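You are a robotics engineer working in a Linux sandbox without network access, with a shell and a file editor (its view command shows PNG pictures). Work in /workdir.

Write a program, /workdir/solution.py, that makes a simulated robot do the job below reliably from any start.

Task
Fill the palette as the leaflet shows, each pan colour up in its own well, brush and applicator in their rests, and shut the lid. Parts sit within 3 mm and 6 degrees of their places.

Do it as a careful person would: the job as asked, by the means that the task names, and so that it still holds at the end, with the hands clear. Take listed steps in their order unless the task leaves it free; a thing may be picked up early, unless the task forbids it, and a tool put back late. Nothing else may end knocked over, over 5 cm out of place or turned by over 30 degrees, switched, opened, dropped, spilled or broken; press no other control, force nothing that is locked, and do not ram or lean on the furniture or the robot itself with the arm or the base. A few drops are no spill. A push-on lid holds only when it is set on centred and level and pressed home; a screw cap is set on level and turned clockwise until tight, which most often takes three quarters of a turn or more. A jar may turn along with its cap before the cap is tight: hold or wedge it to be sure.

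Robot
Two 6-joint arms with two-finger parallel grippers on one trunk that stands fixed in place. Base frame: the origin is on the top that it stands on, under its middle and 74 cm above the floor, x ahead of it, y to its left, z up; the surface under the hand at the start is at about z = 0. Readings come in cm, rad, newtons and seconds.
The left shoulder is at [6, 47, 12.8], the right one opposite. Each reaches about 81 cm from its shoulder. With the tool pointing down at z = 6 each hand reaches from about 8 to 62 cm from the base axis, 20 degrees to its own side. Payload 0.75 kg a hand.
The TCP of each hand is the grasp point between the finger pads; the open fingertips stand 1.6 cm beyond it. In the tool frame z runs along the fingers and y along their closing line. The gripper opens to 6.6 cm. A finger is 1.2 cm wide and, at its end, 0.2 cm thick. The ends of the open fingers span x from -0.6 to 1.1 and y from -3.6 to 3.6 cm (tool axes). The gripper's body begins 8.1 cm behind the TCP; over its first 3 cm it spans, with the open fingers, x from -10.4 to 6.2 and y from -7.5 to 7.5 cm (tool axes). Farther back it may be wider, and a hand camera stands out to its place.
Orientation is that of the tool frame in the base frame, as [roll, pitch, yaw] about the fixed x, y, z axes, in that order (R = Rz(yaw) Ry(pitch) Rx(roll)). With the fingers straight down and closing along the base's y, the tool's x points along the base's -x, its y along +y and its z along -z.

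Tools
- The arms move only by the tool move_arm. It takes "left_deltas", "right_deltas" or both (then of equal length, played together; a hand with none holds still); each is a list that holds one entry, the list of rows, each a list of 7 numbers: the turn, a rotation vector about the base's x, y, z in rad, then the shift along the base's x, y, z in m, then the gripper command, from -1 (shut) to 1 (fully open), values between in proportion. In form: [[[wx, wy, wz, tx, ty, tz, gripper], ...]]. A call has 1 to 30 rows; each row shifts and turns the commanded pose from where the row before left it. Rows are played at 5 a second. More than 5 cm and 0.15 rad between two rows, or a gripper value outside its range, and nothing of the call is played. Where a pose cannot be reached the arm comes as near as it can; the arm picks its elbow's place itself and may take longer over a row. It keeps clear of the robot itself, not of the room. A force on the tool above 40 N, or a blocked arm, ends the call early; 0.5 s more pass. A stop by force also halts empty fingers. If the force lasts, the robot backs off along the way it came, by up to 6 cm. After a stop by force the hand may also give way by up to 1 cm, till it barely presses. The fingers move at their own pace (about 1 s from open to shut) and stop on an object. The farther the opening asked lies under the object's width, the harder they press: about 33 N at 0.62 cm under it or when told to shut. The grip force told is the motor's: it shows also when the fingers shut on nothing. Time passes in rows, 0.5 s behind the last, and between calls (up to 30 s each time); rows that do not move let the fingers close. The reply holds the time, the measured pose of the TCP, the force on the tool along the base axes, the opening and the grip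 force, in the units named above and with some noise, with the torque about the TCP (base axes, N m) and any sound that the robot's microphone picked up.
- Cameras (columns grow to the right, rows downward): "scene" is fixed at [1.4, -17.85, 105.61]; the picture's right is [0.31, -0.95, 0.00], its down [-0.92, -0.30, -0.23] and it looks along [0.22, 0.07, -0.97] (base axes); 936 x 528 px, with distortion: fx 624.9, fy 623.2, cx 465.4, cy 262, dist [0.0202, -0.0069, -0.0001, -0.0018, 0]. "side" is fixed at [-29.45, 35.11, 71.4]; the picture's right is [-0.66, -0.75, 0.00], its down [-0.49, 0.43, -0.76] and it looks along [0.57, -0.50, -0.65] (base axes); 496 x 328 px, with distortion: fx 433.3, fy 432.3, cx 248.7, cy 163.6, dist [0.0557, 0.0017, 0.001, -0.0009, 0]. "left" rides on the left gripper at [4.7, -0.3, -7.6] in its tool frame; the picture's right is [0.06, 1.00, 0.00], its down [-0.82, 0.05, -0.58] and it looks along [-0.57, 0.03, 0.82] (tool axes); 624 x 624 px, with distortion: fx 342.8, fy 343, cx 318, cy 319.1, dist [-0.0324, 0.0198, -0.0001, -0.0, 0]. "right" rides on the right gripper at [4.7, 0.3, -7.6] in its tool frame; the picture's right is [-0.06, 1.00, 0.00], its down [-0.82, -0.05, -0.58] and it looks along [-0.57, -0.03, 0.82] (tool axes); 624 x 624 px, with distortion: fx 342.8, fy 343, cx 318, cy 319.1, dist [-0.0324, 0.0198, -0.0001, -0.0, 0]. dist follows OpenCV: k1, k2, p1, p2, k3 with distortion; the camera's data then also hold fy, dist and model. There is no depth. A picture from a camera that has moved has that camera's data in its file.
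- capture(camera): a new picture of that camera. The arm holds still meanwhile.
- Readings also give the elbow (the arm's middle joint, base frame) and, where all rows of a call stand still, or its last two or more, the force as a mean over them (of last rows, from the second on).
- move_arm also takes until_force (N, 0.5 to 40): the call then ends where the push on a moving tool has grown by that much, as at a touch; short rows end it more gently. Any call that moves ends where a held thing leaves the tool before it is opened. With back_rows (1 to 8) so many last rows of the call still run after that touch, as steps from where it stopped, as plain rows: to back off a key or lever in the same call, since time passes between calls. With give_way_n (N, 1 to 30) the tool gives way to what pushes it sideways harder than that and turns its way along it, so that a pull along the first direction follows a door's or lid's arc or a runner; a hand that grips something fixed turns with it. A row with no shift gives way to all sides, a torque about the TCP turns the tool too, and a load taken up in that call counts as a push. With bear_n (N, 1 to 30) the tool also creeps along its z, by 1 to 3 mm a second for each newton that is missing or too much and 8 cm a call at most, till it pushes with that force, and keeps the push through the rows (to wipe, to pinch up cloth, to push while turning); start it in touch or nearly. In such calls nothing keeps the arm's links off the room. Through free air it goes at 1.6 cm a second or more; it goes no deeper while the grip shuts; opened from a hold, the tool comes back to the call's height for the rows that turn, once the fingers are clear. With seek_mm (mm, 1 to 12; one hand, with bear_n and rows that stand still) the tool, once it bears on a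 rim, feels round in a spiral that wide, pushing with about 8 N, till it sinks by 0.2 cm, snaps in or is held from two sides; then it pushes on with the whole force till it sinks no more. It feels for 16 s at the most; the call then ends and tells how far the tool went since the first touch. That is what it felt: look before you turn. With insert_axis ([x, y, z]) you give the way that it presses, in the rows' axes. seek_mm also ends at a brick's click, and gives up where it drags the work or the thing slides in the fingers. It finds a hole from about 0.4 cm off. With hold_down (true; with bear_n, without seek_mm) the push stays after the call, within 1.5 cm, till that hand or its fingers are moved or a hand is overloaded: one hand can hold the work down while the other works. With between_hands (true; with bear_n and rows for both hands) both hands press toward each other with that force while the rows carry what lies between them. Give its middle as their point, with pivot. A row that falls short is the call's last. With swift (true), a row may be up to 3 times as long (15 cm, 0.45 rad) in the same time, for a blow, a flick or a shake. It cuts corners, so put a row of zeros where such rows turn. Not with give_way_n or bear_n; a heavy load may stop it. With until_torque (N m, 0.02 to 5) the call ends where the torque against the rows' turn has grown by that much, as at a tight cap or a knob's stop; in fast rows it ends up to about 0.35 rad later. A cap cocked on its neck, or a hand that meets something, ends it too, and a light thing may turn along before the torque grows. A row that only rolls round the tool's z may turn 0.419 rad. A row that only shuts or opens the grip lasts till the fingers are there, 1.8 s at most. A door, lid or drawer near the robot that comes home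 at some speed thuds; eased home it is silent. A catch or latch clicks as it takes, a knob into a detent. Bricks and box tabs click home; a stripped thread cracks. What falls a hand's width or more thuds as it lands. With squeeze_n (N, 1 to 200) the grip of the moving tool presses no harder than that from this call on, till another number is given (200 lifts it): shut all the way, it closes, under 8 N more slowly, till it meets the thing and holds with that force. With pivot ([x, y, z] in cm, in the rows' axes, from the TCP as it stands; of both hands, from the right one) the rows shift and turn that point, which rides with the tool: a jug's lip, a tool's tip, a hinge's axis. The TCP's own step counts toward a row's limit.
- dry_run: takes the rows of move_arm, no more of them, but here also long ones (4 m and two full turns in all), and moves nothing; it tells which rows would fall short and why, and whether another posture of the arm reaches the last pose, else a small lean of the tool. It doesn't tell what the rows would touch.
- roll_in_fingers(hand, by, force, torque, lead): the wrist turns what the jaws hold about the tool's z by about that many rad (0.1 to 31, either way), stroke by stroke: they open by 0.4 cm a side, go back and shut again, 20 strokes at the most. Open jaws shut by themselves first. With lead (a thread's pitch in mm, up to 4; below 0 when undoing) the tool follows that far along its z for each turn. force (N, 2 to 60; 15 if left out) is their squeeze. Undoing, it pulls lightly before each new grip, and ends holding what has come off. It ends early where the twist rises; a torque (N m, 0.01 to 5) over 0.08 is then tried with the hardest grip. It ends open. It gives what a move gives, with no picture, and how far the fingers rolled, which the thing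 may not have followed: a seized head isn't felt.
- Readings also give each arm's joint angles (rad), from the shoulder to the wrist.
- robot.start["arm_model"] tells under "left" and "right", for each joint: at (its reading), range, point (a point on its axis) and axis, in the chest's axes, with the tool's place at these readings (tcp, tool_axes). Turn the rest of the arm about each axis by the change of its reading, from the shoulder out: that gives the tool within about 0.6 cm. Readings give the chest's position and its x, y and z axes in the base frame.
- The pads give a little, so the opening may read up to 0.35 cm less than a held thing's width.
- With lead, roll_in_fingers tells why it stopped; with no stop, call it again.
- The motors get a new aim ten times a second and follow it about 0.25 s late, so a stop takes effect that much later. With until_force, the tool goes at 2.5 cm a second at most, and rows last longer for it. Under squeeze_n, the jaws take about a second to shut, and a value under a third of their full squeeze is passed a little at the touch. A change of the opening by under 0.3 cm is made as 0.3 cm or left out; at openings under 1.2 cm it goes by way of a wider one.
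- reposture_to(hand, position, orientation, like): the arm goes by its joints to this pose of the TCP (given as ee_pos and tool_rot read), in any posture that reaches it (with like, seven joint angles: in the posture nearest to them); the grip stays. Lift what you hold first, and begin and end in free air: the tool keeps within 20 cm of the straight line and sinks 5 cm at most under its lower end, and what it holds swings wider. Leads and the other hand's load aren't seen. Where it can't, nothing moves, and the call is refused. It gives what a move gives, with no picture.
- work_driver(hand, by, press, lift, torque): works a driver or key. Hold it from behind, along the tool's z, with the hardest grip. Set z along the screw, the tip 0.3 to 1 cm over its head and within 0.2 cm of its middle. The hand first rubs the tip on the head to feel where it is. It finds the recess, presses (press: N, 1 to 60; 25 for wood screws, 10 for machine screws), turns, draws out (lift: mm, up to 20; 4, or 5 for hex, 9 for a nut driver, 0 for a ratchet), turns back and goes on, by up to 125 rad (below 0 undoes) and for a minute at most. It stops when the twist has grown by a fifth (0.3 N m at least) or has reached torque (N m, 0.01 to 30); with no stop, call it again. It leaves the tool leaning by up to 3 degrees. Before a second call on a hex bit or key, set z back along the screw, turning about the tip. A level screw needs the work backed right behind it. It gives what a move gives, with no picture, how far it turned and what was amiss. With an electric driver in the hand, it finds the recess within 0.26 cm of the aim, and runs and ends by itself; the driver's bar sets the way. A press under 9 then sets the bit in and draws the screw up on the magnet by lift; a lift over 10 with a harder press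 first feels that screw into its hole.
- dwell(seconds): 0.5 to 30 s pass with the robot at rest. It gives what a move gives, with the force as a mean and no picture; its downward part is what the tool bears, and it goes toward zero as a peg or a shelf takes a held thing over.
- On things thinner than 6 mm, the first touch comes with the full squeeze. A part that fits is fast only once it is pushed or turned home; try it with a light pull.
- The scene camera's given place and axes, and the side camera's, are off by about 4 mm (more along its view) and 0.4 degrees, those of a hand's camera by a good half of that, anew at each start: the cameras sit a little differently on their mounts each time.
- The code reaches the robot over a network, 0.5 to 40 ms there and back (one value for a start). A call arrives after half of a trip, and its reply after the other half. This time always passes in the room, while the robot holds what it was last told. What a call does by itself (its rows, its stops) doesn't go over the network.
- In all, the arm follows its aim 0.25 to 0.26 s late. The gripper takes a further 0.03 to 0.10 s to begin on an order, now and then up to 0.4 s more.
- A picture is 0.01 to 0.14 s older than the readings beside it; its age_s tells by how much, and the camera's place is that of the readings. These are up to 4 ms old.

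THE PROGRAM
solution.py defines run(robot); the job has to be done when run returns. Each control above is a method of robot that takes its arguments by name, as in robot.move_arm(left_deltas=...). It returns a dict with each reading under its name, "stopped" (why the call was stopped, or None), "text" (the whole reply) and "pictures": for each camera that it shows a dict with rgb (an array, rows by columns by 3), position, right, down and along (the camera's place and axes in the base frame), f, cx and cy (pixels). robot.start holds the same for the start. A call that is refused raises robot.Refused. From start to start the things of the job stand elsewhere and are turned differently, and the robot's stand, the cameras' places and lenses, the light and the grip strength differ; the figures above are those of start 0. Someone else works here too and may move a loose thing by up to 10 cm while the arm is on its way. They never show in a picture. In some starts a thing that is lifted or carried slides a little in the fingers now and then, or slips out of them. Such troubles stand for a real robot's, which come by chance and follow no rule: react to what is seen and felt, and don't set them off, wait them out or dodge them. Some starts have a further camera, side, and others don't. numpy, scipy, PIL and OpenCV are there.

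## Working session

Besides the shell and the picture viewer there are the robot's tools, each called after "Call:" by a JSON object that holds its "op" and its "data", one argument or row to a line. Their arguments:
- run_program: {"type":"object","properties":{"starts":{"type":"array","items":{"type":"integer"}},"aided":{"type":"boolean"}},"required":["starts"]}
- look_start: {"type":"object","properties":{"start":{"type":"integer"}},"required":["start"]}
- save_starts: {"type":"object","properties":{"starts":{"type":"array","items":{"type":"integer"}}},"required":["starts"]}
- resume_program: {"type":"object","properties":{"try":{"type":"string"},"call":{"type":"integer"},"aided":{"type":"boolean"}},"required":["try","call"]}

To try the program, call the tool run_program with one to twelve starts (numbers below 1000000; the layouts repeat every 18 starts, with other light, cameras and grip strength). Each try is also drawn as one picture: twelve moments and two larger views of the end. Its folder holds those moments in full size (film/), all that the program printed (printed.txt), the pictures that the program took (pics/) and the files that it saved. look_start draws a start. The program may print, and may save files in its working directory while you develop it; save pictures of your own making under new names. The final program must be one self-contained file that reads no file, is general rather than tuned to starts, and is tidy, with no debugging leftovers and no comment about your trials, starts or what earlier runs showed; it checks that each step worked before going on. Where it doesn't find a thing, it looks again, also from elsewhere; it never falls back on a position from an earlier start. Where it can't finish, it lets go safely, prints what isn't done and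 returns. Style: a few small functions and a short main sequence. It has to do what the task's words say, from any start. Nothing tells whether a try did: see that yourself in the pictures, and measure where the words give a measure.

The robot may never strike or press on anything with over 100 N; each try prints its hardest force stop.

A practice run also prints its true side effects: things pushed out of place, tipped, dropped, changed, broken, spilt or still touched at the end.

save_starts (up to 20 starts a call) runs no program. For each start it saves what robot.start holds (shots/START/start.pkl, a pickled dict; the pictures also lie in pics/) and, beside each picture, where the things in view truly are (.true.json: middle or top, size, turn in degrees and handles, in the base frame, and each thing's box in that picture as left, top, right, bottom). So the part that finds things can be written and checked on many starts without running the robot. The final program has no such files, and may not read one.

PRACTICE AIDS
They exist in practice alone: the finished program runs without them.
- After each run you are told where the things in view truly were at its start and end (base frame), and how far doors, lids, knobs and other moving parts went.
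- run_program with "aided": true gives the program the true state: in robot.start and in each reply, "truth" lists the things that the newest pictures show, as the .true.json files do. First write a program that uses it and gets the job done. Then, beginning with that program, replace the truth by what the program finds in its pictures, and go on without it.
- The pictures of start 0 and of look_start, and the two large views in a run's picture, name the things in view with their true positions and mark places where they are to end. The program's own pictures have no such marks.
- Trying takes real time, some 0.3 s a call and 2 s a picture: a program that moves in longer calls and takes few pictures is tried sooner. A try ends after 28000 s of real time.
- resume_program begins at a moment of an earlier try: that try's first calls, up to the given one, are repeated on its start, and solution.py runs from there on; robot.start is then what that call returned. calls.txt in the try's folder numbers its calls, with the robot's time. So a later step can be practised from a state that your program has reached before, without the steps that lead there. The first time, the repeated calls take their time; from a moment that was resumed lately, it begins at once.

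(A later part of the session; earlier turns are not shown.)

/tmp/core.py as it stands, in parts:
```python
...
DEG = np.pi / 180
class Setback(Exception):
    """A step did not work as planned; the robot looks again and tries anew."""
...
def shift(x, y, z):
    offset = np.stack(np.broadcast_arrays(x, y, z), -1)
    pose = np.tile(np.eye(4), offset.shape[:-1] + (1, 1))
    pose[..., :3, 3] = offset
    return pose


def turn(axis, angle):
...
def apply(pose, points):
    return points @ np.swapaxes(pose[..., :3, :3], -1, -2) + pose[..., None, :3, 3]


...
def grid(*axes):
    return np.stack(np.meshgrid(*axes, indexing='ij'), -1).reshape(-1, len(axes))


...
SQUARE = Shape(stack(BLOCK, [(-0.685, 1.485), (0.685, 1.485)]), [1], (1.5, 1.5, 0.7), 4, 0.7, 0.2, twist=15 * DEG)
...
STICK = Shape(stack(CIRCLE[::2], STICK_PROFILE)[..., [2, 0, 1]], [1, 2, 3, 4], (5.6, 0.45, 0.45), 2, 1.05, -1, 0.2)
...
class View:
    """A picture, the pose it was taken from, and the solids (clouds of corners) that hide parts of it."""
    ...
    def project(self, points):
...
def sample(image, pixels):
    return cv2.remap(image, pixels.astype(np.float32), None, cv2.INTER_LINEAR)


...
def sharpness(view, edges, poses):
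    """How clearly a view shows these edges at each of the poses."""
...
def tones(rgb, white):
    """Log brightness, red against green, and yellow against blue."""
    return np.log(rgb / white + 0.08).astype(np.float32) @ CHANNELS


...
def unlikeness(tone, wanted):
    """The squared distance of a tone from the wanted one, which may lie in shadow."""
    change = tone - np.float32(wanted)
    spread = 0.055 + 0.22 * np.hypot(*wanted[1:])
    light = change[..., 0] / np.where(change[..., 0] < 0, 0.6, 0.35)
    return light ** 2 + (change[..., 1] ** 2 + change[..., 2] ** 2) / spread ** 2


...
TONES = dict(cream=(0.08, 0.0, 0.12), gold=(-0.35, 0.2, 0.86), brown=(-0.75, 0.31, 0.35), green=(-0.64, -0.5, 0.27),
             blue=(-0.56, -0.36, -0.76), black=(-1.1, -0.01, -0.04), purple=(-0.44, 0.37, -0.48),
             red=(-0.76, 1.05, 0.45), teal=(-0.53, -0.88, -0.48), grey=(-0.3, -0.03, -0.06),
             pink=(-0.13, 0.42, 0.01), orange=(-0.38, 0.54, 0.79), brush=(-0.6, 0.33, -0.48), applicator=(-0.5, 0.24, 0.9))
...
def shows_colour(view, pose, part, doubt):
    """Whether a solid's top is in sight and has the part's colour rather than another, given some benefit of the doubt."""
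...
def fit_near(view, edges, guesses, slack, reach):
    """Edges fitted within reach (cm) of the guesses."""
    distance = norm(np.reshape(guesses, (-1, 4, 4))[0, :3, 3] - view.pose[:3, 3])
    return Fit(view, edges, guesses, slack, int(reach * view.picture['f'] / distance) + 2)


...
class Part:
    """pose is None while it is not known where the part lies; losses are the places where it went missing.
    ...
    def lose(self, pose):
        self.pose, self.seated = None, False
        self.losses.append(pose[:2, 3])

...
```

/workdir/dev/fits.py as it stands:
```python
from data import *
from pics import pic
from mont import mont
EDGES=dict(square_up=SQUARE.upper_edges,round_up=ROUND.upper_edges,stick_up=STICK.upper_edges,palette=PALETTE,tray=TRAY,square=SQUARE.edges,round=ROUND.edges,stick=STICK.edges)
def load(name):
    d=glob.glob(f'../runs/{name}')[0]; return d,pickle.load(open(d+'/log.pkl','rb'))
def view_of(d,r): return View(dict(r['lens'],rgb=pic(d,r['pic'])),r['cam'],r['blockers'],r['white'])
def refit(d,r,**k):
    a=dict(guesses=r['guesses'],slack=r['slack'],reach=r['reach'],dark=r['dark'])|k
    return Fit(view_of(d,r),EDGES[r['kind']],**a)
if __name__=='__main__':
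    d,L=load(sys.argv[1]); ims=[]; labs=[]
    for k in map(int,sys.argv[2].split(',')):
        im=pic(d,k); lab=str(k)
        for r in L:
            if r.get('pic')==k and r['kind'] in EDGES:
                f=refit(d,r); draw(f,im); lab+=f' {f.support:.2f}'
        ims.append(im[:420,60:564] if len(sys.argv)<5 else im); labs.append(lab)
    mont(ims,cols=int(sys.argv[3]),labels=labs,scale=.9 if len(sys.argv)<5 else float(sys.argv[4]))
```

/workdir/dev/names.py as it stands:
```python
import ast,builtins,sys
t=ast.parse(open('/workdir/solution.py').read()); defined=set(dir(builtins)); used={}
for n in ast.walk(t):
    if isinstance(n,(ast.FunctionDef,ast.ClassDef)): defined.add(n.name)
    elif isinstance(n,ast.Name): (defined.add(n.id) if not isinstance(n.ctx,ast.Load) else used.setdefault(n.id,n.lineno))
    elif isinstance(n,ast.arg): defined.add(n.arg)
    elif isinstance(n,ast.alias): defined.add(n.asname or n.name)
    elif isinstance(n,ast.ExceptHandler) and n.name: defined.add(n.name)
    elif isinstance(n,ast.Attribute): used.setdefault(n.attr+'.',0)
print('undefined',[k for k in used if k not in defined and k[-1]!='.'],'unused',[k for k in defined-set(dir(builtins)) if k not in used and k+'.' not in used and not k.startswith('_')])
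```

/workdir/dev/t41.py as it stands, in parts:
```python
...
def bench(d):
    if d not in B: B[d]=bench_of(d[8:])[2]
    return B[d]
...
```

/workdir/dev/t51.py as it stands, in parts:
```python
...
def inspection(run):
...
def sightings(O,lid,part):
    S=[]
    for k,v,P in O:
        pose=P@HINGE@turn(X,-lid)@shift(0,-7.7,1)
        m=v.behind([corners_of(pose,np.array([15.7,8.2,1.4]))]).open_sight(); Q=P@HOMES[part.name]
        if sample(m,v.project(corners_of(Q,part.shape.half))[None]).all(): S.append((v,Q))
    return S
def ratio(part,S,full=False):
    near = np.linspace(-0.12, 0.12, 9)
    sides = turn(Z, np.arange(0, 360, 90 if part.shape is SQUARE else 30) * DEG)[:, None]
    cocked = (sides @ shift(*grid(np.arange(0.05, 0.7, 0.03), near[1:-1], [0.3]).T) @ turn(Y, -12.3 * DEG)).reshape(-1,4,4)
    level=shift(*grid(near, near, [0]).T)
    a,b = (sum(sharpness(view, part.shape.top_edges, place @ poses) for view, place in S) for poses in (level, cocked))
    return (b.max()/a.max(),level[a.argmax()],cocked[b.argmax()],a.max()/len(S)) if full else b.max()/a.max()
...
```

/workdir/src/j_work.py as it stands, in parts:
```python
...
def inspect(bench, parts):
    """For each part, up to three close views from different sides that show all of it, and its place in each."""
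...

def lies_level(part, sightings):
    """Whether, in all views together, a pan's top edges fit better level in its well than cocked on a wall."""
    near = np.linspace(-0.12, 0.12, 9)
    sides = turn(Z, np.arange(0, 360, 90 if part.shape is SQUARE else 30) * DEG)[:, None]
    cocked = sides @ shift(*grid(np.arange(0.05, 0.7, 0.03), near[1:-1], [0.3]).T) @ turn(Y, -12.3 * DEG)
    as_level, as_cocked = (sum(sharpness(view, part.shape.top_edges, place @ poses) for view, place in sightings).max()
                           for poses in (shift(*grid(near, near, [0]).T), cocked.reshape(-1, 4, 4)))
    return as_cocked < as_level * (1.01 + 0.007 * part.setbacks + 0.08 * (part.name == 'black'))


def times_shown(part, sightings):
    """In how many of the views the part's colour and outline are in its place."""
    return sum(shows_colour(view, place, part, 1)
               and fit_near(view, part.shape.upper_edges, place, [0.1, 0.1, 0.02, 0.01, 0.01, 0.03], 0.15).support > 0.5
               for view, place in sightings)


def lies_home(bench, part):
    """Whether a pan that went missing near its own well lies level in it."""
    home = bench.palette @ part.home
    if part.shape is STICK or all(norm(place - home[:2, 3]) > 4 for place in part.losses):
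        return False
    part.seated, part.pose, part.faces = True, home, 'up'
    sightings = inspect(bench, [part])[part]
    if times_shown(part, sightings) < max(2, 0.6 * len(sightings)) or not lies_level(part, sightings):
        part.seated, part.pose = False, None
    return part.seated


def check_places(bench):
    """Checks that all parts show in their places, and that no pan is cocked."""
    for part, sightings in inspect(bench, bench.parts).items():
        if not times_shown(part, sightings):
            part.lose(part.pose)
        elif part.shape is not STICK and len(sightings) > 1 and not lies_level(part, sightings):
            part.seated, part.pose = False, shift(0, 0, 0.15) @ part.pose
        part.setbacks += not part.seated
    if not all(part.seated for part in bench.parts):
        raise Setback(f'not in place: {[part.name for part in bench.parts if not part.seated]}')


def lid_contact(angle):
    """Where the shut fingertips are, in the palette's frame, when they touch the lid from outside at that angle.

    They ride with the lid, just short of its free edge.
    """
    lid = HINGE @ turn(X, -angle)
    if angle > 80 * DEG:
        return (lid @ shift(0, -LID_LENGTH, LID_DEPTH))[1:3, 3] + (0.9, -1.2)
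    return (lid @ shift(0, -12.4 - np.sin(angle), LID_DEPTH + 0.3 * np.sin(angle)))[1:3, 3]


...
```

View /tmp/m0.png

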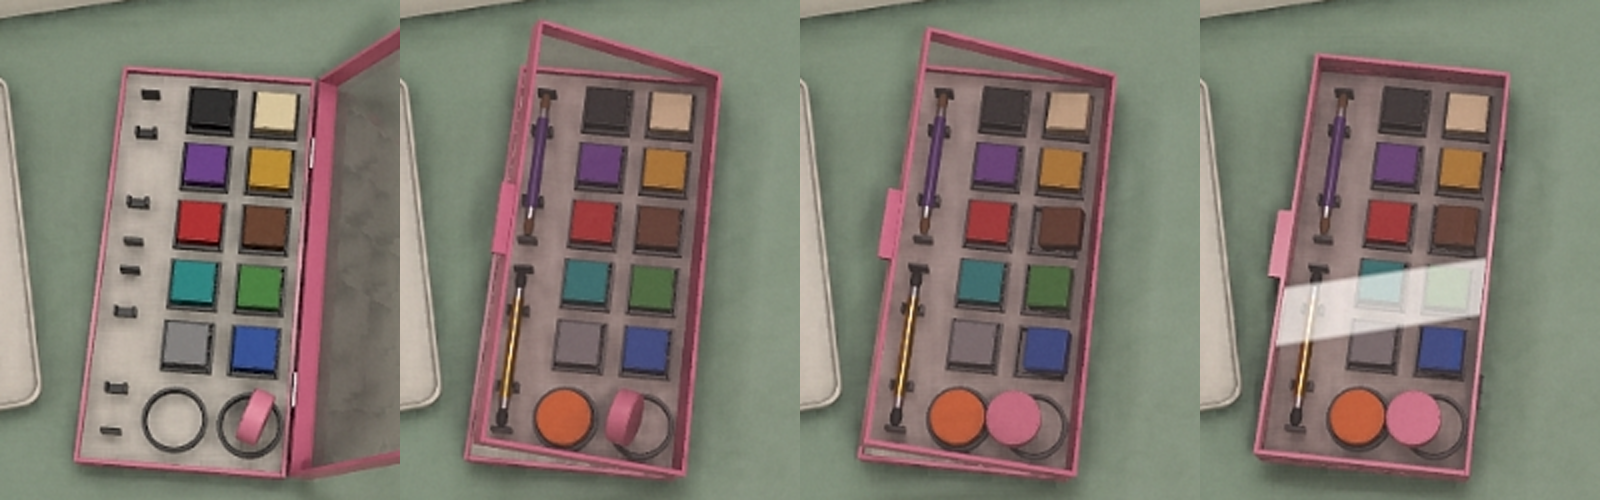

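```bash
cd /workdir; sed -n 168,178p runs/033_start85/note.txt | cut -c1-150; cat > dev/t59.py <<'E'
from t51 import *
def stats(p,S):
    r,lv,ck,s=ratio(p,S,True)
    sup=[fit_near(v,p.shape.upper_edges,Q,[0.1,0.1,0.02,0.01,0.01,0.03],0.15).support for v,Q in S]
    cover=[]
    for v,Q in S:
        ring=apply(Q,p.shape.top_edges[:,0]*(.8,.8,1)); tone=tones(sample(v.rgb,v.project(ring)[None])[0],v.white)
        mid=np.median(tone,0); cover.append((unlikeness(tone,mid)<1).mean())
    return r,s,np.mean(sup),np.mean(cover),np.min(cover)
if __name__=='__main__':
  R=[]
  for run in sys.argv[1:]:
    d,I=inspection(run)
    if not I: continue
    for n in list(TONES)[:12]:
        p=Part(n); S=sightings(*I,p); R.append((run,n,*stats(p,S)))
    if run=='033_start85':
        print(R[-2]); L=pickle.load(open(d+'/log.pkl','rb')); O=[]
        for k in (69,70,71):
            r=max([r for r in L if r.get('pic')==k and r['kind']=='palette'],key=lambda r:r['support'])
            O.append((k,View(dict(r['lens'],rgb=pic(d,k)),r['cam'],r['blockers'][:2],r['white']),r['pose']))
        p=Part('pink'); S=sightings(O,119*DEG,p); print('home check',stats(p,S),[shows_colour(v,Q,p,1) for v,Q in S]); R.pop(-2)
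  for c in (3,4,5,6): print(c,[(r[0][-2:],r[1],round(float(r[c]),2)) for r in sorted(R,key=lambda r:r[c])[:7]],np.median([r[c] for r in R]).round(2))
E
(dev/pd t59.py $(ls runs | grep -E '^(033)') > /tmp/a1 2>&1 &); dev/pd t59.py $(ls runs | grep -E '^(031)') ; sleep 8; cat /tmp/a1
```

```text
p67   503s    load sup 0.91/58 [ 0.22 -0.01  2.19] pitch -10.3 gap 3.6
p67   503s    palette sup 0.95/147 [ 0.01 -0.03  0.05 -0.1   0.18  0.02] mine [-0.31 -0.89  6.93] true [-0.25 -1.    7.  ] tilt 1 yaw 13
p67   505s    !! move_arm stopped in row 5 (right hand): the held thing left the tool; the commanded pose is now the measured one None
p67   505s    put SETBACK the right arm stopped: stopped in row 5 (right hand): the held thing left the tool; the commanded pose is now the measured o
p68   512s survey palette [29.06 -7.99] 167 lid 119
p69   522s    palette sup 0.96/372 [-0.05  0.01  0.03 -0.33 -0.15  0.07]
p70   526s    palette sup 0.95/314 [-0.05 -0.07  0.02  0.12  0.19  0.04]
p71   538s    palette sup 1.00/302 [ 0.1   0.02 -0.09  0.32  0.43 -0.4 ]
p72   548s    palette sup 0.97/482 [ 0.09 -0.    0.06  0.06 -1.06  0.37]
p72   548s fell home pink
p72   548s MOVE orange left up tilt 0 cost 1.2 home 0.1s
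3 [('60', 'black', 0.65), ('70', 'black', 0.69), ('66', 'black', 0.7), ('67', 'grey', 0.7), ('67', 'black', 0.71), ('70', 'grey', 0.71), ('66', 'grey', 0.72)] 0.91
4 [('68', 'black', 0.8), ('70', 'black', 0.81), ('70', 'purple', 0.85), ('58', 'brown', 0.87), ('69', 'purple', 0.89), ('65', 'brown', 0.9), ('65', 'black', 0.9)] 0.97
5 [('67', 'black', 0.94), ('60', 'black', 0.95), ('68', 'black', 0.98), ('60', 'cream', 0.99), ('70', 'pink', 0.99), ('58', 'cream', 1.0), ('58', 'gold', 1.0)] 1.0
6 [('67', 'black', 0.67), ('60', 'black', 0.72), ('60', 'cream', 0.94), ('68', 'black', 0.94), ('70', 'pink', 0.96), ('58', 'cream', 1.0), ('58', 'gold', 1.0)] 1.0
('033_start85', 'pink', np.float64(0.99539138067435), np.float64(0.31948778452751125), np.float64(0.6409313725490197), np.float64(0.041666666666666664), np.float64(0.03571428571428571))
home check (np.float64(1.013978089493172), np.float64(0.5017643084187283), np.float64(0.7638888888888888), np.float64(0.3482142857142857), np.float64(0.30357142857142855)) [np.True_, np.True_]
3 [('78', 'black', 0.65), ('79', 'grey', 0.66), ('81', 'grey', 0.66), ('78', 'grey', 0.7), ('83', 'black', 0.7), ('81', 'black', 0.7), ('85', 'grey', 0.7)] 0.89
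4 [('79', 'black', 0.8), ('84', 'black', 0.82), ('81', 'black', 0.85), ('80', 'black', 0.85), ('84', 'brown', 0.86), ('80', 'brown', 0.87), ('83', 'black', 0.87)] 0.96
5 [('83', 'black', 0.87), ('83', 'gold', 0.92), ('81', 'blue', 0.94), ('82', 'cream', 0.94), ('78', 'black', 0.94), ('83', 'cream', 0.98), ('85', 'green', 0.98)] 1.0
6 [('83', 'black', 0.72), ('78', 'black', 0.75), ('81', 'blue', 0.75), ('82', 'cream', 0.75), ('83', 'gold', 0.78), ('85', 'green', 0.89), ('83', 'cream', 0.92)] 1.0
```

```bash
cd /workdir; python - <<'E'
def sub(f,a,b):
    s=open(f).read(); assert s.count(a)==1,(f,a,s.count(a)); open(f,'w').write(s.replace(a,b))
s=open('src/j_work.py').read()
a=s.index('def lies_level'); b=s.index('def lid_contact')
s=s[:a]+'''def lies_level(part, sightings):
    """Whether, in all views together, a pan's top edges fit well, and better level in its well than cocked on a wall.

    The edges of the black and the grey pan are faint against the dark wells.
    """
    near, faint = np.linspace(-0.12, 0.12, 9), part.name in ('black', 'grey')
    sides = turn(Z, np.arange(0, 360, 90 if part.shape is SQUARE else 30) * DEG)[:, None]
    cocked = sides @ shift(*grid(np.arange(0.05, 0.7, 0.03), near[1:-1], [0.3]).T) @ turn(Y, -12.3 * DEG)
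    as_level, as_cocked = (np.mean([sharpness(view, part.shape.top_edges, place @ poses) for view, place in sightings], 0).max()
                           for poses in (shift(*grid(near, near, [0]).T), cocked.reshape(-1, 4, 4)))
    return as_level * (1 + 0.007 * part.setbacks) > (max(as_cocked / 1.07, 0.55) if faint else max(as_cocked / 1.01, 0.63))


def shows_in_place(part, sightings):
    """Whether at least half of the views show the part's colour, even all over a pan's top, and its outline."""
    def shows(view, place):
        ring = view.project(apply(place, part.shape.top_edges[None, :, 0] * (0.8, 0.8, 1)))
        tone = tones(sample(view.rgb, ring)[0], view.white)
        even = part.shape is STICK or np.mean(unlikeness(tone, np.median(tone, 0)) < 1) > 0.65
        return (even and shows_colour(view, place, part, 1)
                and fit_near(view, part.shape.upper_edges, place, [0.1, 0.1, 0.02, 0.01, 0.01, 0.03], 0.15).support > 0.5)
    return sum(shows(*sighting) for sighting in sightings) >= max(len(sightings) / 2, 1)


def lies_home(bench, part):
    """Whether a pan that went missing near its own well lies level in it."""
    home = bench.palette @ part.home
    if part.shape is STICK or all(norm(place - home[:2, 3]) > 4 for place in part.losses):
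        return False
    part.seated, part.pose, part.faces = True, home, 'up'
    sightings = inspect(bench, [part])[part]
    if not (len(sightings) > 1 and shows_in_place(part, sightings) and lies_level(part, sightings)):
        part.seated, part.pose = False, None
    return part.seated


def check_places(bench):
    """Checks that all parts show in their places, and that no pan is cocked."""
    for part, sightings in inspect(bench, bench.parts).items():
        if not shows_in_place(part, sightings):
            part.lose(part.pose)
        elif part.shape is not STICK and len(sightings) > 1 and not lies_level(part, sightings):
            part.seated, part.pose = False, shift(0, 0, 0.15) @ part.pose
        part.setbacks += not part.seated
    if not all(part.seated for part in bench.parts):
        raise Setback(f'not in place: {[part.name for part in bench.parts if not part.seated]}')


'''+s[b:]
open('src/j_work.py','w').write(s)
E
cat > dev/t60.py <<'E'
from t51 import *
R=[]
for run in sys.argv[1:]:
    d,I=inspection(run)
    if not I: continue
    o=[]
    for n in TONES:
        p=Part(n); S=sightings(*I,p); a=shows_in_place(p,S); l=p.shape is STICK or lies_level(p,S)
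        k=sum(shows_in_place(p,[s]) for s in S)
        if not(a and l) or k<.7*len(S): o.append(f'{n} shown {a} {k}/{len(S)} level {l}')
        if p.shape is not STICK and n not in ('black','grey'): r=ratio(p,S,True); R.append((round(float(r[3]),2),round(float(r[0]),2),run[-2:],n))
    print(run,*o,flush=True)
print(sorted(R)[:6],sorted(R,key=lambda r:-r[1])[:6])
E
(dev/pd t60.py $(ls runs | grep -E '^(033|030)') > /tmp/a1 2>&1 &); dev/pd t60.py $(ls runs | grep -E '^(031|032)') ; sleep 3; cat /tmp/a1
```

```text
031_start58
031_start60
031_start65
031_start66
031_start67
031_start68
031_start69
031_start70
032_start71
032_start72
032_start73
032_start74
032_start75
032_start76
032_start77
[(0.74, 0.83, '74', 'pink'), (0.8, 0.85, '76', 'cream'), (0.8, 0.86, '75', 'cream'), (0.81, 0.82, '72', 'brown'), (0.81, 0.85, '74', 'cream'), (0.82, 0.81, '73', 'pink')] [(0.84, 0.96, '69', 'brown'), (0.97, 0.95, '69', 'teal'), (0.93, 0.95, '75', 'green'), (0.82, 0.94, '67', 'pink'), (0.85, 0.94, '68', 'brown'), (0.99, 0.94, '75', 'red')]
030_start58
030_start59
030_start61
030_start62
030_start63 green shown True 2/3 level True black shown True 2/3 level True
030_start64
033_start78
033_start79
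033_start80
033_start81
033_start82
033_start83
033_start84
033_start85 pink shown False 0/3 level False
[(0.32, 1.0, '85', 'pink'), (0.74, 0.78, '82', 'pink'), (0.78, 0.87, '78', 'brown'), (0.81, 0.78, '64', 'pink'), (0.81, 0.88, '82', 'cream'), (0.82, 0.8, '84', 'pink')] [(0.32, 1.0, '85', 'pink'), (0.92, 0.92, '59', 'cream'), (0.99, 0.92, '83', 'red'), (0.97, 0.91, '59', 'gold'), (0.83, 0.91, '59', 'brown'), (0.9, 0.91, '64', 'cream')]
```

```bash
cd /workdir && dev/build && python dev/names.py; wc -l solution.py src/*.py; ls runs | tail -5
```

```text
1745 solution.py
undefined [] unused []
  1745 solution.py
    83 src/a_geom.py
   161 src/b_arm.py
    92 src/b_shapes.py
    60 src/c_view.py
    88 src/d_fit.py
   206 src/e_find.py
    60 src/f_leaf.py
    87 src/g_bench.py
   151 src/h_plan.py
   251 src/i_move.py
   239 src/j_work.py
   118 src/k_main.py
   149 src/z_debug.py
  3490 total
033_start81
033_start82
033_start83
033_start84
033_start85
```

```bash
cd /workdir && dev/build final && python dev/names.py && sed -n 1,480p solution.py
```

```text
1596 solution.py
undefined [] unused ['run']
"""Fills the make-up palette as its leaflet shows and shuts the lid.

Lengths are in cm, angles in rad, poses are 4 x 4 matrices in the robot's base frame.
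"""
from contextlib import contextmanager, suppress
from copy import copy

import cv2
import numpy as np
from numpy.linalg import inv, norm
from scipy.optimize import least_squares, linear_sum_assignment
from scipy.spatial.transform import Rotation

X, Y, Z = range(3)
DEG = np.pi / 180


class Setback(Exception):
    """A step did not work as planned; the robot looks again and tries anew."""


# ---------------------------------------------------------------- geometry

def shift(x, y, z):
    offset = np.stack(np.broadcast_arrays(x, y, z), -1)
    pose = np.tile(np.eye(4), offset.shape[:-1] + (1, 1))
    pose[..., :3, 3] = offset
    return pose


def turn(axis, angle):
    pose = np.tile(np.eye(4), np.shape(angle) + (1, 1))
    i, j = (axis + 1) % 3, (axis + 2) % 3
    pose[..., i, i] = pose[..., j, j] = np.cos(angle)
    pose[..., j, i] = np.sin(angle)
    pose[..., i, j] = -np.sin(angle)
    return pose


def pose_of(step):
    """The pose that a step (x, y, z, rotation vector) leads to."""
    pose = shift(*step[:3])
    pose[:3, :3] = cv2.Rodrigues(np.array(step[3:], float))[0]
    return pose


def step_of(pose):
    return np.concatenate([pose[..., :3, 3], Rotation.from_matrix(pose[..., :3, :3]).as_rotvec()], -1)


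def apply(pose, points):
    return points @ np.swapaxes(pose[..., :3, :3], -1, -2) + pose[..., None, :3, 3]


def unit(vectors):
    return vectors / (norm(vectors, axis=-1, keepdims=True) + 1e-9)


def yaw_of(pose):
    return np.arctan2(pose[1, 0], pose[0, 0])


def flattened(pose):
    return shift(*pose[:2, 3], 0) @ turn(Z, yaw_of(pose))


def lie_of(pose):
    """The quarter turn by which a pan stands on its side; none for a part that lies."""
    return turn(Y, np.round(-pose[2, 0]) * np.pi / 2)


def stands(pose):
    return abs(pose[2, 0]) > 0.5


def grid(*axes):
    return np.stack(np.meshgrid(*axes, indexing='ij'), -1).reshape(-1, len(axes))


def corners_of(pose, half):
    return apply(pose, grid(*[(-1, 1)] * 3) * half)


# ---------------------------------------------------------------- arms

UPPER_ARM, FOREARM, HAND, FULL_GAP = 30.58, 30.0, 19.98, 6.6
LOWEST = np.array([-2.2, -1.2, 0.33, -2.0, 0.3, -2.9])
HIGHEST = np.array([2.2, 1.38, 2.6, 2.0, 2.1, 2.9])
RAISE, FOLD = np.array([0, -1, 0, 0, 1, 0]), np.array([0, -0.5, 1, 0, -0.5, 0])
DOWN = turn(Y, np.pi)
ASIDE = dict(left=shift(28, 50, 28) @ DOWN, right=shift(24, -64, 28) @ turn(Z, -0.7) @ DOWN)


class Arm:
    """One arm, steered by its true joint angles: the readings plus calibrated offsets."""

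    def __init__(self, robot, side):
        self.robot, self.side = robot, side
        self.base = shift(6, 47 if side == 'left' else -47, 12.8)
        self.offset, self.shortfall = np.zeros(6), np.zeros(6)
        self.opening = FULL_GAP
        self.command = self.white = self.part = self.hold = None
        self.note(robot.start)
        self.mount = self.told_mount = inv(self.read) @ camera_pose(robot.start['pictures'][side])
        self.aside = self.joints(ASIDE[side])

    def links(self, q):
        """Frames of the upper arm, the forearm and the tool."""
        q = np.moveaxis(q, -1, 0)
        upper = self.base @ turn(Z, q[0]) @ turn(Y, q[1])
        fore = upper @ shift(0, 0, UPPER_ARM) @ turn(Y, q[2])
        wrist = fore @ shift(0, 0, FOREARM) @ turn(Z, q[3]) @ turn(Y, q[4]) @ turn(Z, q[5])
        return upper, fore, wrist @ shift(0, 0, HAND)

    def tool(self, q=None):
        return self.links(self.q if q is None else q)[2]

    def joints(self, tool):
        x, y, z = np.moveaxis((inv(self.base) @ tool @ shift(0, 0, -HAND))[..., :3, 3], -1, 0)
        cosine = (x * x + y * y + z * z - UPPER_ARM ** 2 - FOREARM ** 2) / (2 * UPPER_ARM * FOREARM)
        bend = np.arccos(np.clip(cosine, -1, 1))
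        waist = np.arctan2(y, x)
        lean = np.arctan2(np.hypot(x, y), z) - np.arctan2(FOREARM * np.sin(bend), UPPER_ARM + FOREARM * np.cos(bend))
        wrist = turn(Y, -lean - bend) @ turn(Z, -waist) @ tool
        return np.stack([waist, lean, bend, np.arctan2(wrist[..., 1, 2], wrist[..., 0, 2]),
                         np.arccos(np.clip(wrist[..., 2, 2], -1, 1)),
                         np.arctan2(wrist[..., 2, 1], -wrist[..., 2, 0])], -1)

    @property
    def q(self):
        return self.joints(self.read) + self.offset

    def note(self, reply):
        self.reply = reply
        self.read = shift(*reply[self.side + '_ee_pos'])
        self.read[:3, :3] = Rotation.from_euler('xyz', reply[self.side + '_tool_rot']).as_matrix()
        self.gap = reply[self.side + '_finger_gap']

    def aims(self, path):
        """The commands that hold the joints at the waypoints against the arm's weight."""
        upper, fore, hand = np.sin(np.cumsum(path[:, [1, 2, 4]], 1)).T
        sag = np.outer(0.015 * upper, [0, 1, 0, 0, 0, 0]) + np.outer(0.0115 * fore + 0.004 * hand, [0, 1, 1, 0, 0, 0])
        return path - self.offset + self.shortfall - sag

    def leads(self, path, scale):
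        """How far the command must lead each joint on each leg of a path to overcome its friction."""
        friction = np.array([5.2, 9, 9.5, 2.5, 2.8, 5]) + np.sin(path[1:, 1:2]) * [0, 7, 0, 0, 0, 0]
        return np.tanh(np.diff(path, axis=0) / scale) * friction / 1000

    def play(self, rows, **options):
        """Plays rows of (shift, rotation vector); a call that ends early leaves the command unknown."""
        rows = [[*row[3:], *(row[:3] / 100), 2 * self.opening / FULL_GAP - 1] for row in np.array(rows, float)]
        for first in range(0, len(rows), 30):
            self.note(self.robot.move_arm(**{self.side + '_deltas': [rows[first:first + 30]]}, **options))
            if self.reply['stopped'] or 'out of reach' in self.reply['text']:
                self.command = None
                raise Setback(f"the {self.side} arm stopped: {self.reply['stopped'] or 'out of reach'}")

    def grip(self, opening, **options):
        self.opening = min(opening, FULL_GAP)
        self.play(np.zeros((1, 6)), **options)

    def holds(self, part):
        return self.opening == 0 and abs(self.gap - part.shape.width + 0.1) < 0.35

    def regain(self):
        """If the command is unknown, backs off into free air and makes it known again."""
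        if self.command is not None:
            return
        if self.read[2, 3] < 15:
            with suppress(Setback):
                self.play([[0, 0, 0.5, 0, 0, 0]] * 3 + [[*-1.5 * self.read[:3, 2], 0, 0, 0]] * 3)
        q = self.joints(self.read)
        q = q + 0.03 * RAISE + max(0.5 - q[2], 0) * FOLD
        goal = self.tool(q)
        self.note(self.robot.reposture_to(hand=self.side, position=list(goal[:3, 3]),
                                          orientation=list(Rotation.from_matrix(goal[:3, :3]).as_euler('xyz')),
                                          like=self.reply[self.side + '_joint angles']))
        self.command = q

    def steer(self, commands, pace):
        """Leads the command through joint waypoints, easing in and out."""
        dense = densify(np.array([self.command, *commands]), 0.02)
        steps = steps_between(self.tool(dense))
        lengths = np.maximum(norm(steps[:, :3], axis=1) / 4.5, norm(steps[:, 3:], axis=1) / 0.135) / pace
        length = np.r_[0, np.cumsum(lengths)]
        count = int(length[-1]) + (3 if length[-1] > 1 else 1)
        eased = np.cumsum(np.r_[0, [min(k + 1, count - k, 3) for k in range(count)]])
        marks = eased / eased[-1] * length[-1]
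        self.play(steps_between(self.tool(np.stack([np.interp(marks, length, joint) for joint in dense.T], -1))))
        self.command = dense[-1]

    def follow(self, path, pace=1.0):
        """Moves through joint waypoints. Brisk moves are in free air, so what they fall short by is learnt."""
        path = np.array([self.q, *path])
        aims, leads = self.aims(path), self.leads(path, 0.004)
        self.steer(np.vstack(np.stack([aims[:-1] + leads, aims[1:] + leads], 1)), pace)
        if pace >= 0.4:
            self.shortfall += 0.15 * np.clip(path[-1] - self.q, -0.015, 0.015)

    def reach(self, tools, pace=0.4):
        """Moves slowly through tool poses that lie close together."""
        self.follow(self.joints(np.reshape(tools, (-1, 4, 4))), pace)

    def sink(self, height):
        """Goes straight down by what the readings show to be left to a height, till it is there or bears on something."""
        for _ in range(3):
            goal = shift(0, 0, height - self.tool()[2, 3]) @ self.tool()
            self.steer([self.command + self.joints(goal) - self.q], 0.15)
            if self.tool()[2, 3] < height + 0.2 or self.reply[self.side + '_wrist_force'][2] > 4.5:
                break

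    def trace(self, tools):
        """Moves to the first of the tool poses, then through the others at one for each row."""
        path = np.array([self.q, *self.joints(tools)])
        commands = self.aims(path[1:]) + self.leads(path, 0.002)
        self.steer(commands[:1], 0.2)
        self.play(steps_between(self.tool(commands)))
        self.command = commands[-1]

    def look(self):
        picture = self.robot.capture(camera=self.side)['pictures'][self.side]
        self.read = camera_pose(picture) @ inv(self.told_mount)
        fingers = [apply(self.tool(), finger(self.gap, side, 8.3, 0.13).reshape(-1, 3)) for side in (-1, 1)]
        return View(picture, self.tool() @ self.mount, fingers, self.white)


def steps_between(poses):
    spins = Rotation.from_matrix(poses[1:, :3, :3] @ np.swapaxes(poses[:-1, :3, :3], 1, 2)).as_rotvec()
    return np.hstack([np.diff(poses[:, :3, 3], axis=0), spins])


def densify(path, step):
    legs = [np.linspace(a, b, 2 + int(np.abs(b - a).max() / step))[1:] for a, b in zip(path, path[1:])]
    return np.vstack([path[:1], *legs])


def camera_pose(picture):
    pose = shift(*picture['position'])
    axes = np.array([picture['right'], picture['down'], picture['along']]).T
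    pose[:3, :3] = Rotation.from_matrix(axes).as_matrix()
    return pose


# ---------------------------------------------------------------- shapes

def edges_of(rings, creases=(), upright=True, spacing=0.35):
    """Points along the edges of a solid that is given as a stack of anticlockwise polygons.

    Each comes with its edge's direction and the normals of the two faces that meet there.
    An edge shows where one of these faces the camera; a crease shows also where both do.
    """
    rings = np.array(rings, float)
    around, along = np.roll(rings, -1, 1) - rings, np.diff(rings, axis=0)
    faces = np.cross(around[1:] + around[:-1], along)
    lid = np.cross(around[:1], np.roll(around[:1], -1, 1))
    last = lid if along.sum(0)[0] @ lid[0, 0] > 1e-6 else -lid
    crease = np.isin(np.arange(len(rings)), creases)[:, None, None] + 0 * rings
    edges = np.stack([rings, around, np.vstack([-lid, faces]), np.vstack([faces, last]), crease], -2)
    if upright:
        edges = np.vstack([edges, np.stack([rings[:-1], along, np.roll(faces, 1, 1), faces, 0 * along], -2)])
    edges = edges.reshape(-1, 5, 3)
    counts = np.ceil(norm(edges[:, 1], axis=1) / spacing).astype(int)
    edges = np.repeat(edges, counts, 0)
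    edges[:, 0] += edges[:, 1] * np.concatenate([(np.arange(n) + 1.5) / (n + 2) for n in counts])[:, None]
    edges[:, 1:4] = unit(edges[:, 1:4])
    return edges


def stack(outline, profile, centre=(0, 0)):
    """Rings of a solid whose outline is scaled to each (height, size) of the profile."""
    return np.array([np.c_[centre + outline * size, np.full(len(outline), z)] for z, size in profile])


BLOCK = np.array([[1, -1], [1, 1], [-1, 1], [-1, -1]])
CIRCLE = np.array([[np.cos(angle), np.sin(angle)] for angle in np.arange(28) * np.pi / 14]) * 1.003


class Shape:
    """A kind of part. Its origin is its middle; the fingers close along its y.

    turns is its symmetry, seat its height over the floor where it belongs, tip_depth how far the fingertips
    reach below its middle, and twist how far from square they may close on it. Walls round it leave
    the edges above rim in sight.
    """

    def __init__(self, rings, creases, half, turns, seat, rim, tip_depth=-0.2, twist=0.0):
        self.edges, self.half = edges_of(rings, creases), np.array(half)
        self.upper_edges, self.top_edges = (self.edges[self.edges[:, 0, 2] > z] for z in (rim, half[2] - 0.02))
        self.seat, self.tip_depth, self.width = seat, tip_depth, 2 * half[1]
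        self.turns = turn(Z, np.arange(turns) * 2 * np.pi / turns)
        flips, yaws, twists = grid([0, np.pi], np.arange(turns) * 2 * np.pi / turns, np.unique([-twist, 0, twist])).T
        self.starts, self.start_costs = turn(X, flips) @ turn(Z, yaws + twists), 5 * flips + 8 * np.abs(twists)


STICK_PROFILE = [(-5.5, 0.3), (-4.4, 0.38), (-3.6, 0.455), (3.6, 0.455), (4.4, 0.38), (5.5, 0.3)]
SQUARE = Shape(stack(BLOCK, [(-0.685, 1.485), (0.685, 1.485)]), [1], (1.5, 1.5, 0.7), 4, 0.7, 0.2, twist=15 * DEG)
ROUND = Shape(stack(CIRCLE, [(-0.685, 1.89), (0.685, 1.89)]), [1], (1.9, 1.9, 0.7), 24, 0.7, 0.2)
STICK = Shape(stack(CIRCLE[::2], STICK_PROFILE)[..., [2, 0, 1]], [1, 2, 3, 4], (5.6, 0.45, 0.45), 2, 1.05, -1, 0.2)

FLOOR, WALL, PALETTE_HALF = 0.9, 0.56, np.array([15.2, 7.4, 1.3])
TRAY_FLOOR, TRAY_HALF = 0.4, np.array([13, 10.5, 0.8])
SQUARE_WELLS = [(4.6 * column - 12, y) for y in (4.4, -0.35) for column in range(5)]
ROUND_WELLS = [(11.7, 4.55), (11.7, -0.7)]
RESTS = [(-7.05, -5.03), (6.95, -5.03)]
HINGE, LID_LENGTH, LID_DEPTH, LID_OPEN = shift(0, 7.58, 1.6), 15.1, 2.0, 119 * DEG


def palette_edges():
    def well(outline, centre, outer, inner, height):
        return stack(outline, [(FLOOR, outer), (FLOOR + height, outer), (FLOOR + height, inner), (FLOOR, inner)], centre)

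    def post(centre, half, height):
        return stack(BLOCK * half, [(FLOOR, 1), (FLOOR + height, 1)], centre)
    wells = [well(BLOCK, centre, 1.857, 1.556, WALL) for centre in SQUARE_WELLS]
    wells += [well(CIRCLE, centre, 2.31, 1.955, 0.51) for centre in ROUND_WELLS]
    posts = [post((x + dx, y), (0.15, 0.7), 1.27) for x, y in RESTS for dx in (-5.9, 5.9)]
    posts += [post((x + dx, y + dy), (0.3, 0.145), 1.19) for x, y in RESTS for dx, dy in BLOCK * (2.8, 0.655)]
    return np.vstack([edges_of(rings, upright=False) for rings in wells] + [edges_of(rings) for rings in posts])


PALETTE = palette_edges()
TRAY = edges_of(stack(BLOCK * TRAY_HALF[:2], [(0.4, 1), (0.55, 1)]), spacing=0.7)
TIP, TIP_X = 1.6, 0.36


def finger(gap, side, length, spread=0.0):
    """Rings of the wedge at a finger's end, in the tool frame."""
    rings = []
    for back in (length, 0):
        half_x, thickness = 0.507 + (0.189 + spread) * back, 0.19 + 0.39 * back
        centre = TIP_X + 0.021 * back, side * (gap + thickness) / 2
        rings.append(stack(BLOCK * (half_x, thickness / 2), [(TIP - back, 1)], centre)[0])
    return np.array(rings)


# ---------------------------------------------------------------- pictures

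MAP_CORNER, MAP_SIZE, MAP_SCALE = np.array([0, -70]), (62, 112), 5
CHANNELS = np.array([[1 / 3, 1, 0.5], [1 / 3, -1, 0.5], [1 / 3, 0, -1]], np.float32)


class View:
    """A picture, the pose it was taken from, and the solids (clouds of corners) that hide parts of it."""

    def __init__(self, picture, pose, blockers=(), white=None):
        self.picture, self.pose, self.blockers, self.white = picture, pose, list(blockers), white
        self.rgb = picture['rgb'].astype(np.float32)
        self.smooth = cv2.GaussianBlur(self.rgb @ CHANNELS, (0, 0), 0.7)

    def behind(self, blockers):
        """The same view with more things in the way."""
        view = copy(self)
        view.blockers = [*self.blockers, *blockers]
        return view

    def project(self, points):
        lens = self.picture
        x, y, depth = np.moveaxis(apply(inv(self.pose), points), -1, 0)
        x, y = x / np.maximum(depth, 0.5), y / np.maximum(depth, 0.5)
        k1, k2, p1, p2 = lens['dist'][:4]
        r2 = np.minimum(x * x + y * y, 2.5)
        radial = 1 + k1 * r2 + k2 * r2 * r2 + 2 * (p1 * y + p2 * x)
        return np.stack([lens['f'] * (x * radial + p2 * r2) + lens['cx'],
                         lens['fy'] * (y * radial + p1 * r2) + lens['cy']], -1)

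    def slopes(self, border):
        """Relative change of each channel along the columns and the rows, with an empty border."""
        soft = cv2.GaussianBlur(self.smooth, (0, 0), 0.8)
        slopes = np.stack(np.gradient(soft, axis=(1, 0)), -1) / (soft[..., :1, None] + 15)
        return np.pad(slopes, [(border, border)] * 2 + [(0, 0)] * 2)

    def open_sight(self):
        """1 where the picture shows what lies behind the blockers, else 0."""
        mask = np.zeros(self.rgb.shape[:2], np.uint8)
        mask[2:-2, 2:-2] = 1
        for corners in self.blockers:
            cv2.fillConvexPoly(mask, cv2.convexHull(self.project(corners).round().astype(np.int32)), 0)
        return mask

    def from_above(self, height):
        """The picture redrawn as a map of the table at that height (rows along x), and where it holds."""
        pixels = self.project(map_points(height))
        blurred = cv2.GaussianBlur(self.rgb, (0, 0), 0.1 * self.picture['f'] / self.pose[2, 3] / MAP_SCALE + 0.3)
        return sample(blurred, pixels), sample(self.open_sight(), pixels) > 0


def map_points(height):
    x, y = (np.arange(size * MAP_SCALE) / MAP_SCALE + corner for size, corner in zip(MAP_SIZE, MAP_CORNER))
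    return grid(x, y, [height]).reshape(len(x), len(y), 3)


def sample(image, pixels):
    return cv2.remap(image, pixels.astype(np.float32), None, cv2.INTER_LINEAR)


def seen_edges(view, edges, pose, mask):
    """The edge points that the view shows: in the solid's frame, as pixels, their outward normals,
    and which of them lie on the outline."""
    to_eye = (inv(pose) @ view.pose)[:3, 3] - edges[:, 0]
    facing = np.einsum('ijk,ik->ji', edges[:, 2:4], to_eye) / norm(to_eye, axis=1)
    outline = facing[0] * facing[1] < 0
    keep = outline | ((facing.min(0) > 0.3) & (edges[:, 4, 0] > 0))
    points, along, face, other_face, _ = np.moveaxis(edges[keep], 1, 0)
    pixels, ahead, outside = view.project(apply(pose, np.array([
        points, points + 0.01 * along, points + 0.01 * (face + other_face)])))
    normals = unit((ahead - pixels) @ [[0, 1], [-1, 0]])
    normals *= np.where(((outside - pixels) * normals).sum(1) > 0, 1, -1)[:, None]
    shown = sample(mask, pixels[None] + normals * np.array([-1, 3])[:, None, None]).all(0) if len(points) else []
    return points[shown], pixels[shown], normals[shown], outline[keep][shown]


def contrast(change, dark):
    """Strength of a change of colour; round a dark solid only a step up in brightness counts."""
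    return change[..., 0] if dark else norm(change, axis=-1)


def best_shift(slopes, pixels, normals, reach, dark):
    """The score and the shift, up to reach pixels, that lays most edge points on edges of the picture."""
    votes, thin = 0, len(pixels) // 200 + 1
    for (u, v), normal in zip(pixels[::thin].round().astype(int), normals[::thin].astype(np.float32)):
        patch = slopes[v:v + 2 * reach + 1, u:u + 2 * reach + 1]
        across, along = (contrast(patch @ way, dark) for way in (normal, normal[::-1] * np.float32([1, -1])))
        votes = votes + np.tanh(30 * np.maximum(across - np.abs(along), 0)) * thin
    _, top, _, where = cv2.minMaxLoc(cv2.GaussianBlur(votes, (0, 0), 1))
    return top - 0.35 * len(pixels), np.array(where) - reach


def nearest_edges(view, pixels, normals, radius, dark):
    """The strongest edge within the radius along each normal, and whether there is one."""
    steps = np.arange(-radius - 1, radius + 1.1, 0.5)
    profile = sample(view.smooth, pixels[:, None] + steps[:, None] * normals[:, None])
    strength = contrast(profile[:, 2:] - profile[:, :-2], dark) / (profile[..., :1].mean(1) + 15)
    before, peak, after = strength[:, :-2], strength[:, 1:-1], strength[:, 2:]
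    offsets = steps[2:-2] + 0.25 * (before - after) / np.minimum(before - 2 * peak + after, -1e-9)
    merit = np.where((peak > 0.018) & (peak >= np.maximum(before, after)), peak * (1 - 0.4 * (steps[2:-2] / radius) ** 2), 0)
    best = np.arange(len(pixels)), merit.argmax(1)
    return pixels + np.clip(offsets[best], -radius, radius)[:, None] * normals, merit[best] > 0


def sharpness(view, edges, poses):
    """How clearly a view shows these edges at each of the poses."""
    pixels, ahead = (view.project(apply(poses, edges[:, 0] + step * edges[:, 1])) for step in (0, 0.01))
    slopes = np.stack([sample(slope, pixels) for slope in np.moveaxis(view.slopes(0), -1, 0)], -1)
    across, along = (norm(slopes @ unit(way)[..., None], axis=(-2, -1))
                     for way in ((ahead - pixels) @ [[0, 1], [-1, 0]], ahead - pixels))
    return np.tanh(8 * np.maximum(across - along, 0)).mean(-1)


def softened(residuals, scale):
    return residuals / np.sqrt(1 + (residuals / scale) ** 2)


class Fit:
    """A solid's pose, fitted to the edges in a view.

    slack is how far the pose may be from the best of the guesses (x, y, z, turns about them, in the solid's
    frame), reach how many pixels it may be off. support is the share of its visible outline that was found.
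    """

    def __init__(self, view, edges, guesses, slack, reach, dark=False):
        mask, slopes = view.open_sight(), view.slopes(reach)
        self.support = self.count = 0
        tries = [(guess, *seen_edges(view, edges, guess, mask)[:3]) for guess in np.reshape(guesses, (-1, 4, 4))]
        tries = [(*best_shift(slopes, *t[2:], reach, dark), *t) for t in tries if len(t[1]) >= 10]
        if not tries:
            return
        _, moved, guess, points, pixels, normals = max(tries, key=lambda t: t[0])
        found, sharp, step = pixels + moved, np.ones(len(points)), np.zeros(6)

        def misfit(step):
            return sharp * ((view.project(apply(guess @ pose_of(step * slack), points)) - found) * normals).sum(1)
        for scale, radius in ((50, 5), (2, 3), (1.5, 2.5), (1.2, 2.5), (1, None)):
            step = least_squares(lambda s: np.r_[softened(misfit(s), scale), s], step, method='lm', xtol=1e-4, ftol=1e-4).x
            self.pose = guess @ pose_of(step * slack)
            if radius:
                points, pixels, normals, outline = seen_edges(view, edges, self.pose, mask)
                if outline.sum() < 10:
                    return
                found, sharp = nearest_edges(view, pixels, normals, radius, dark)
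```

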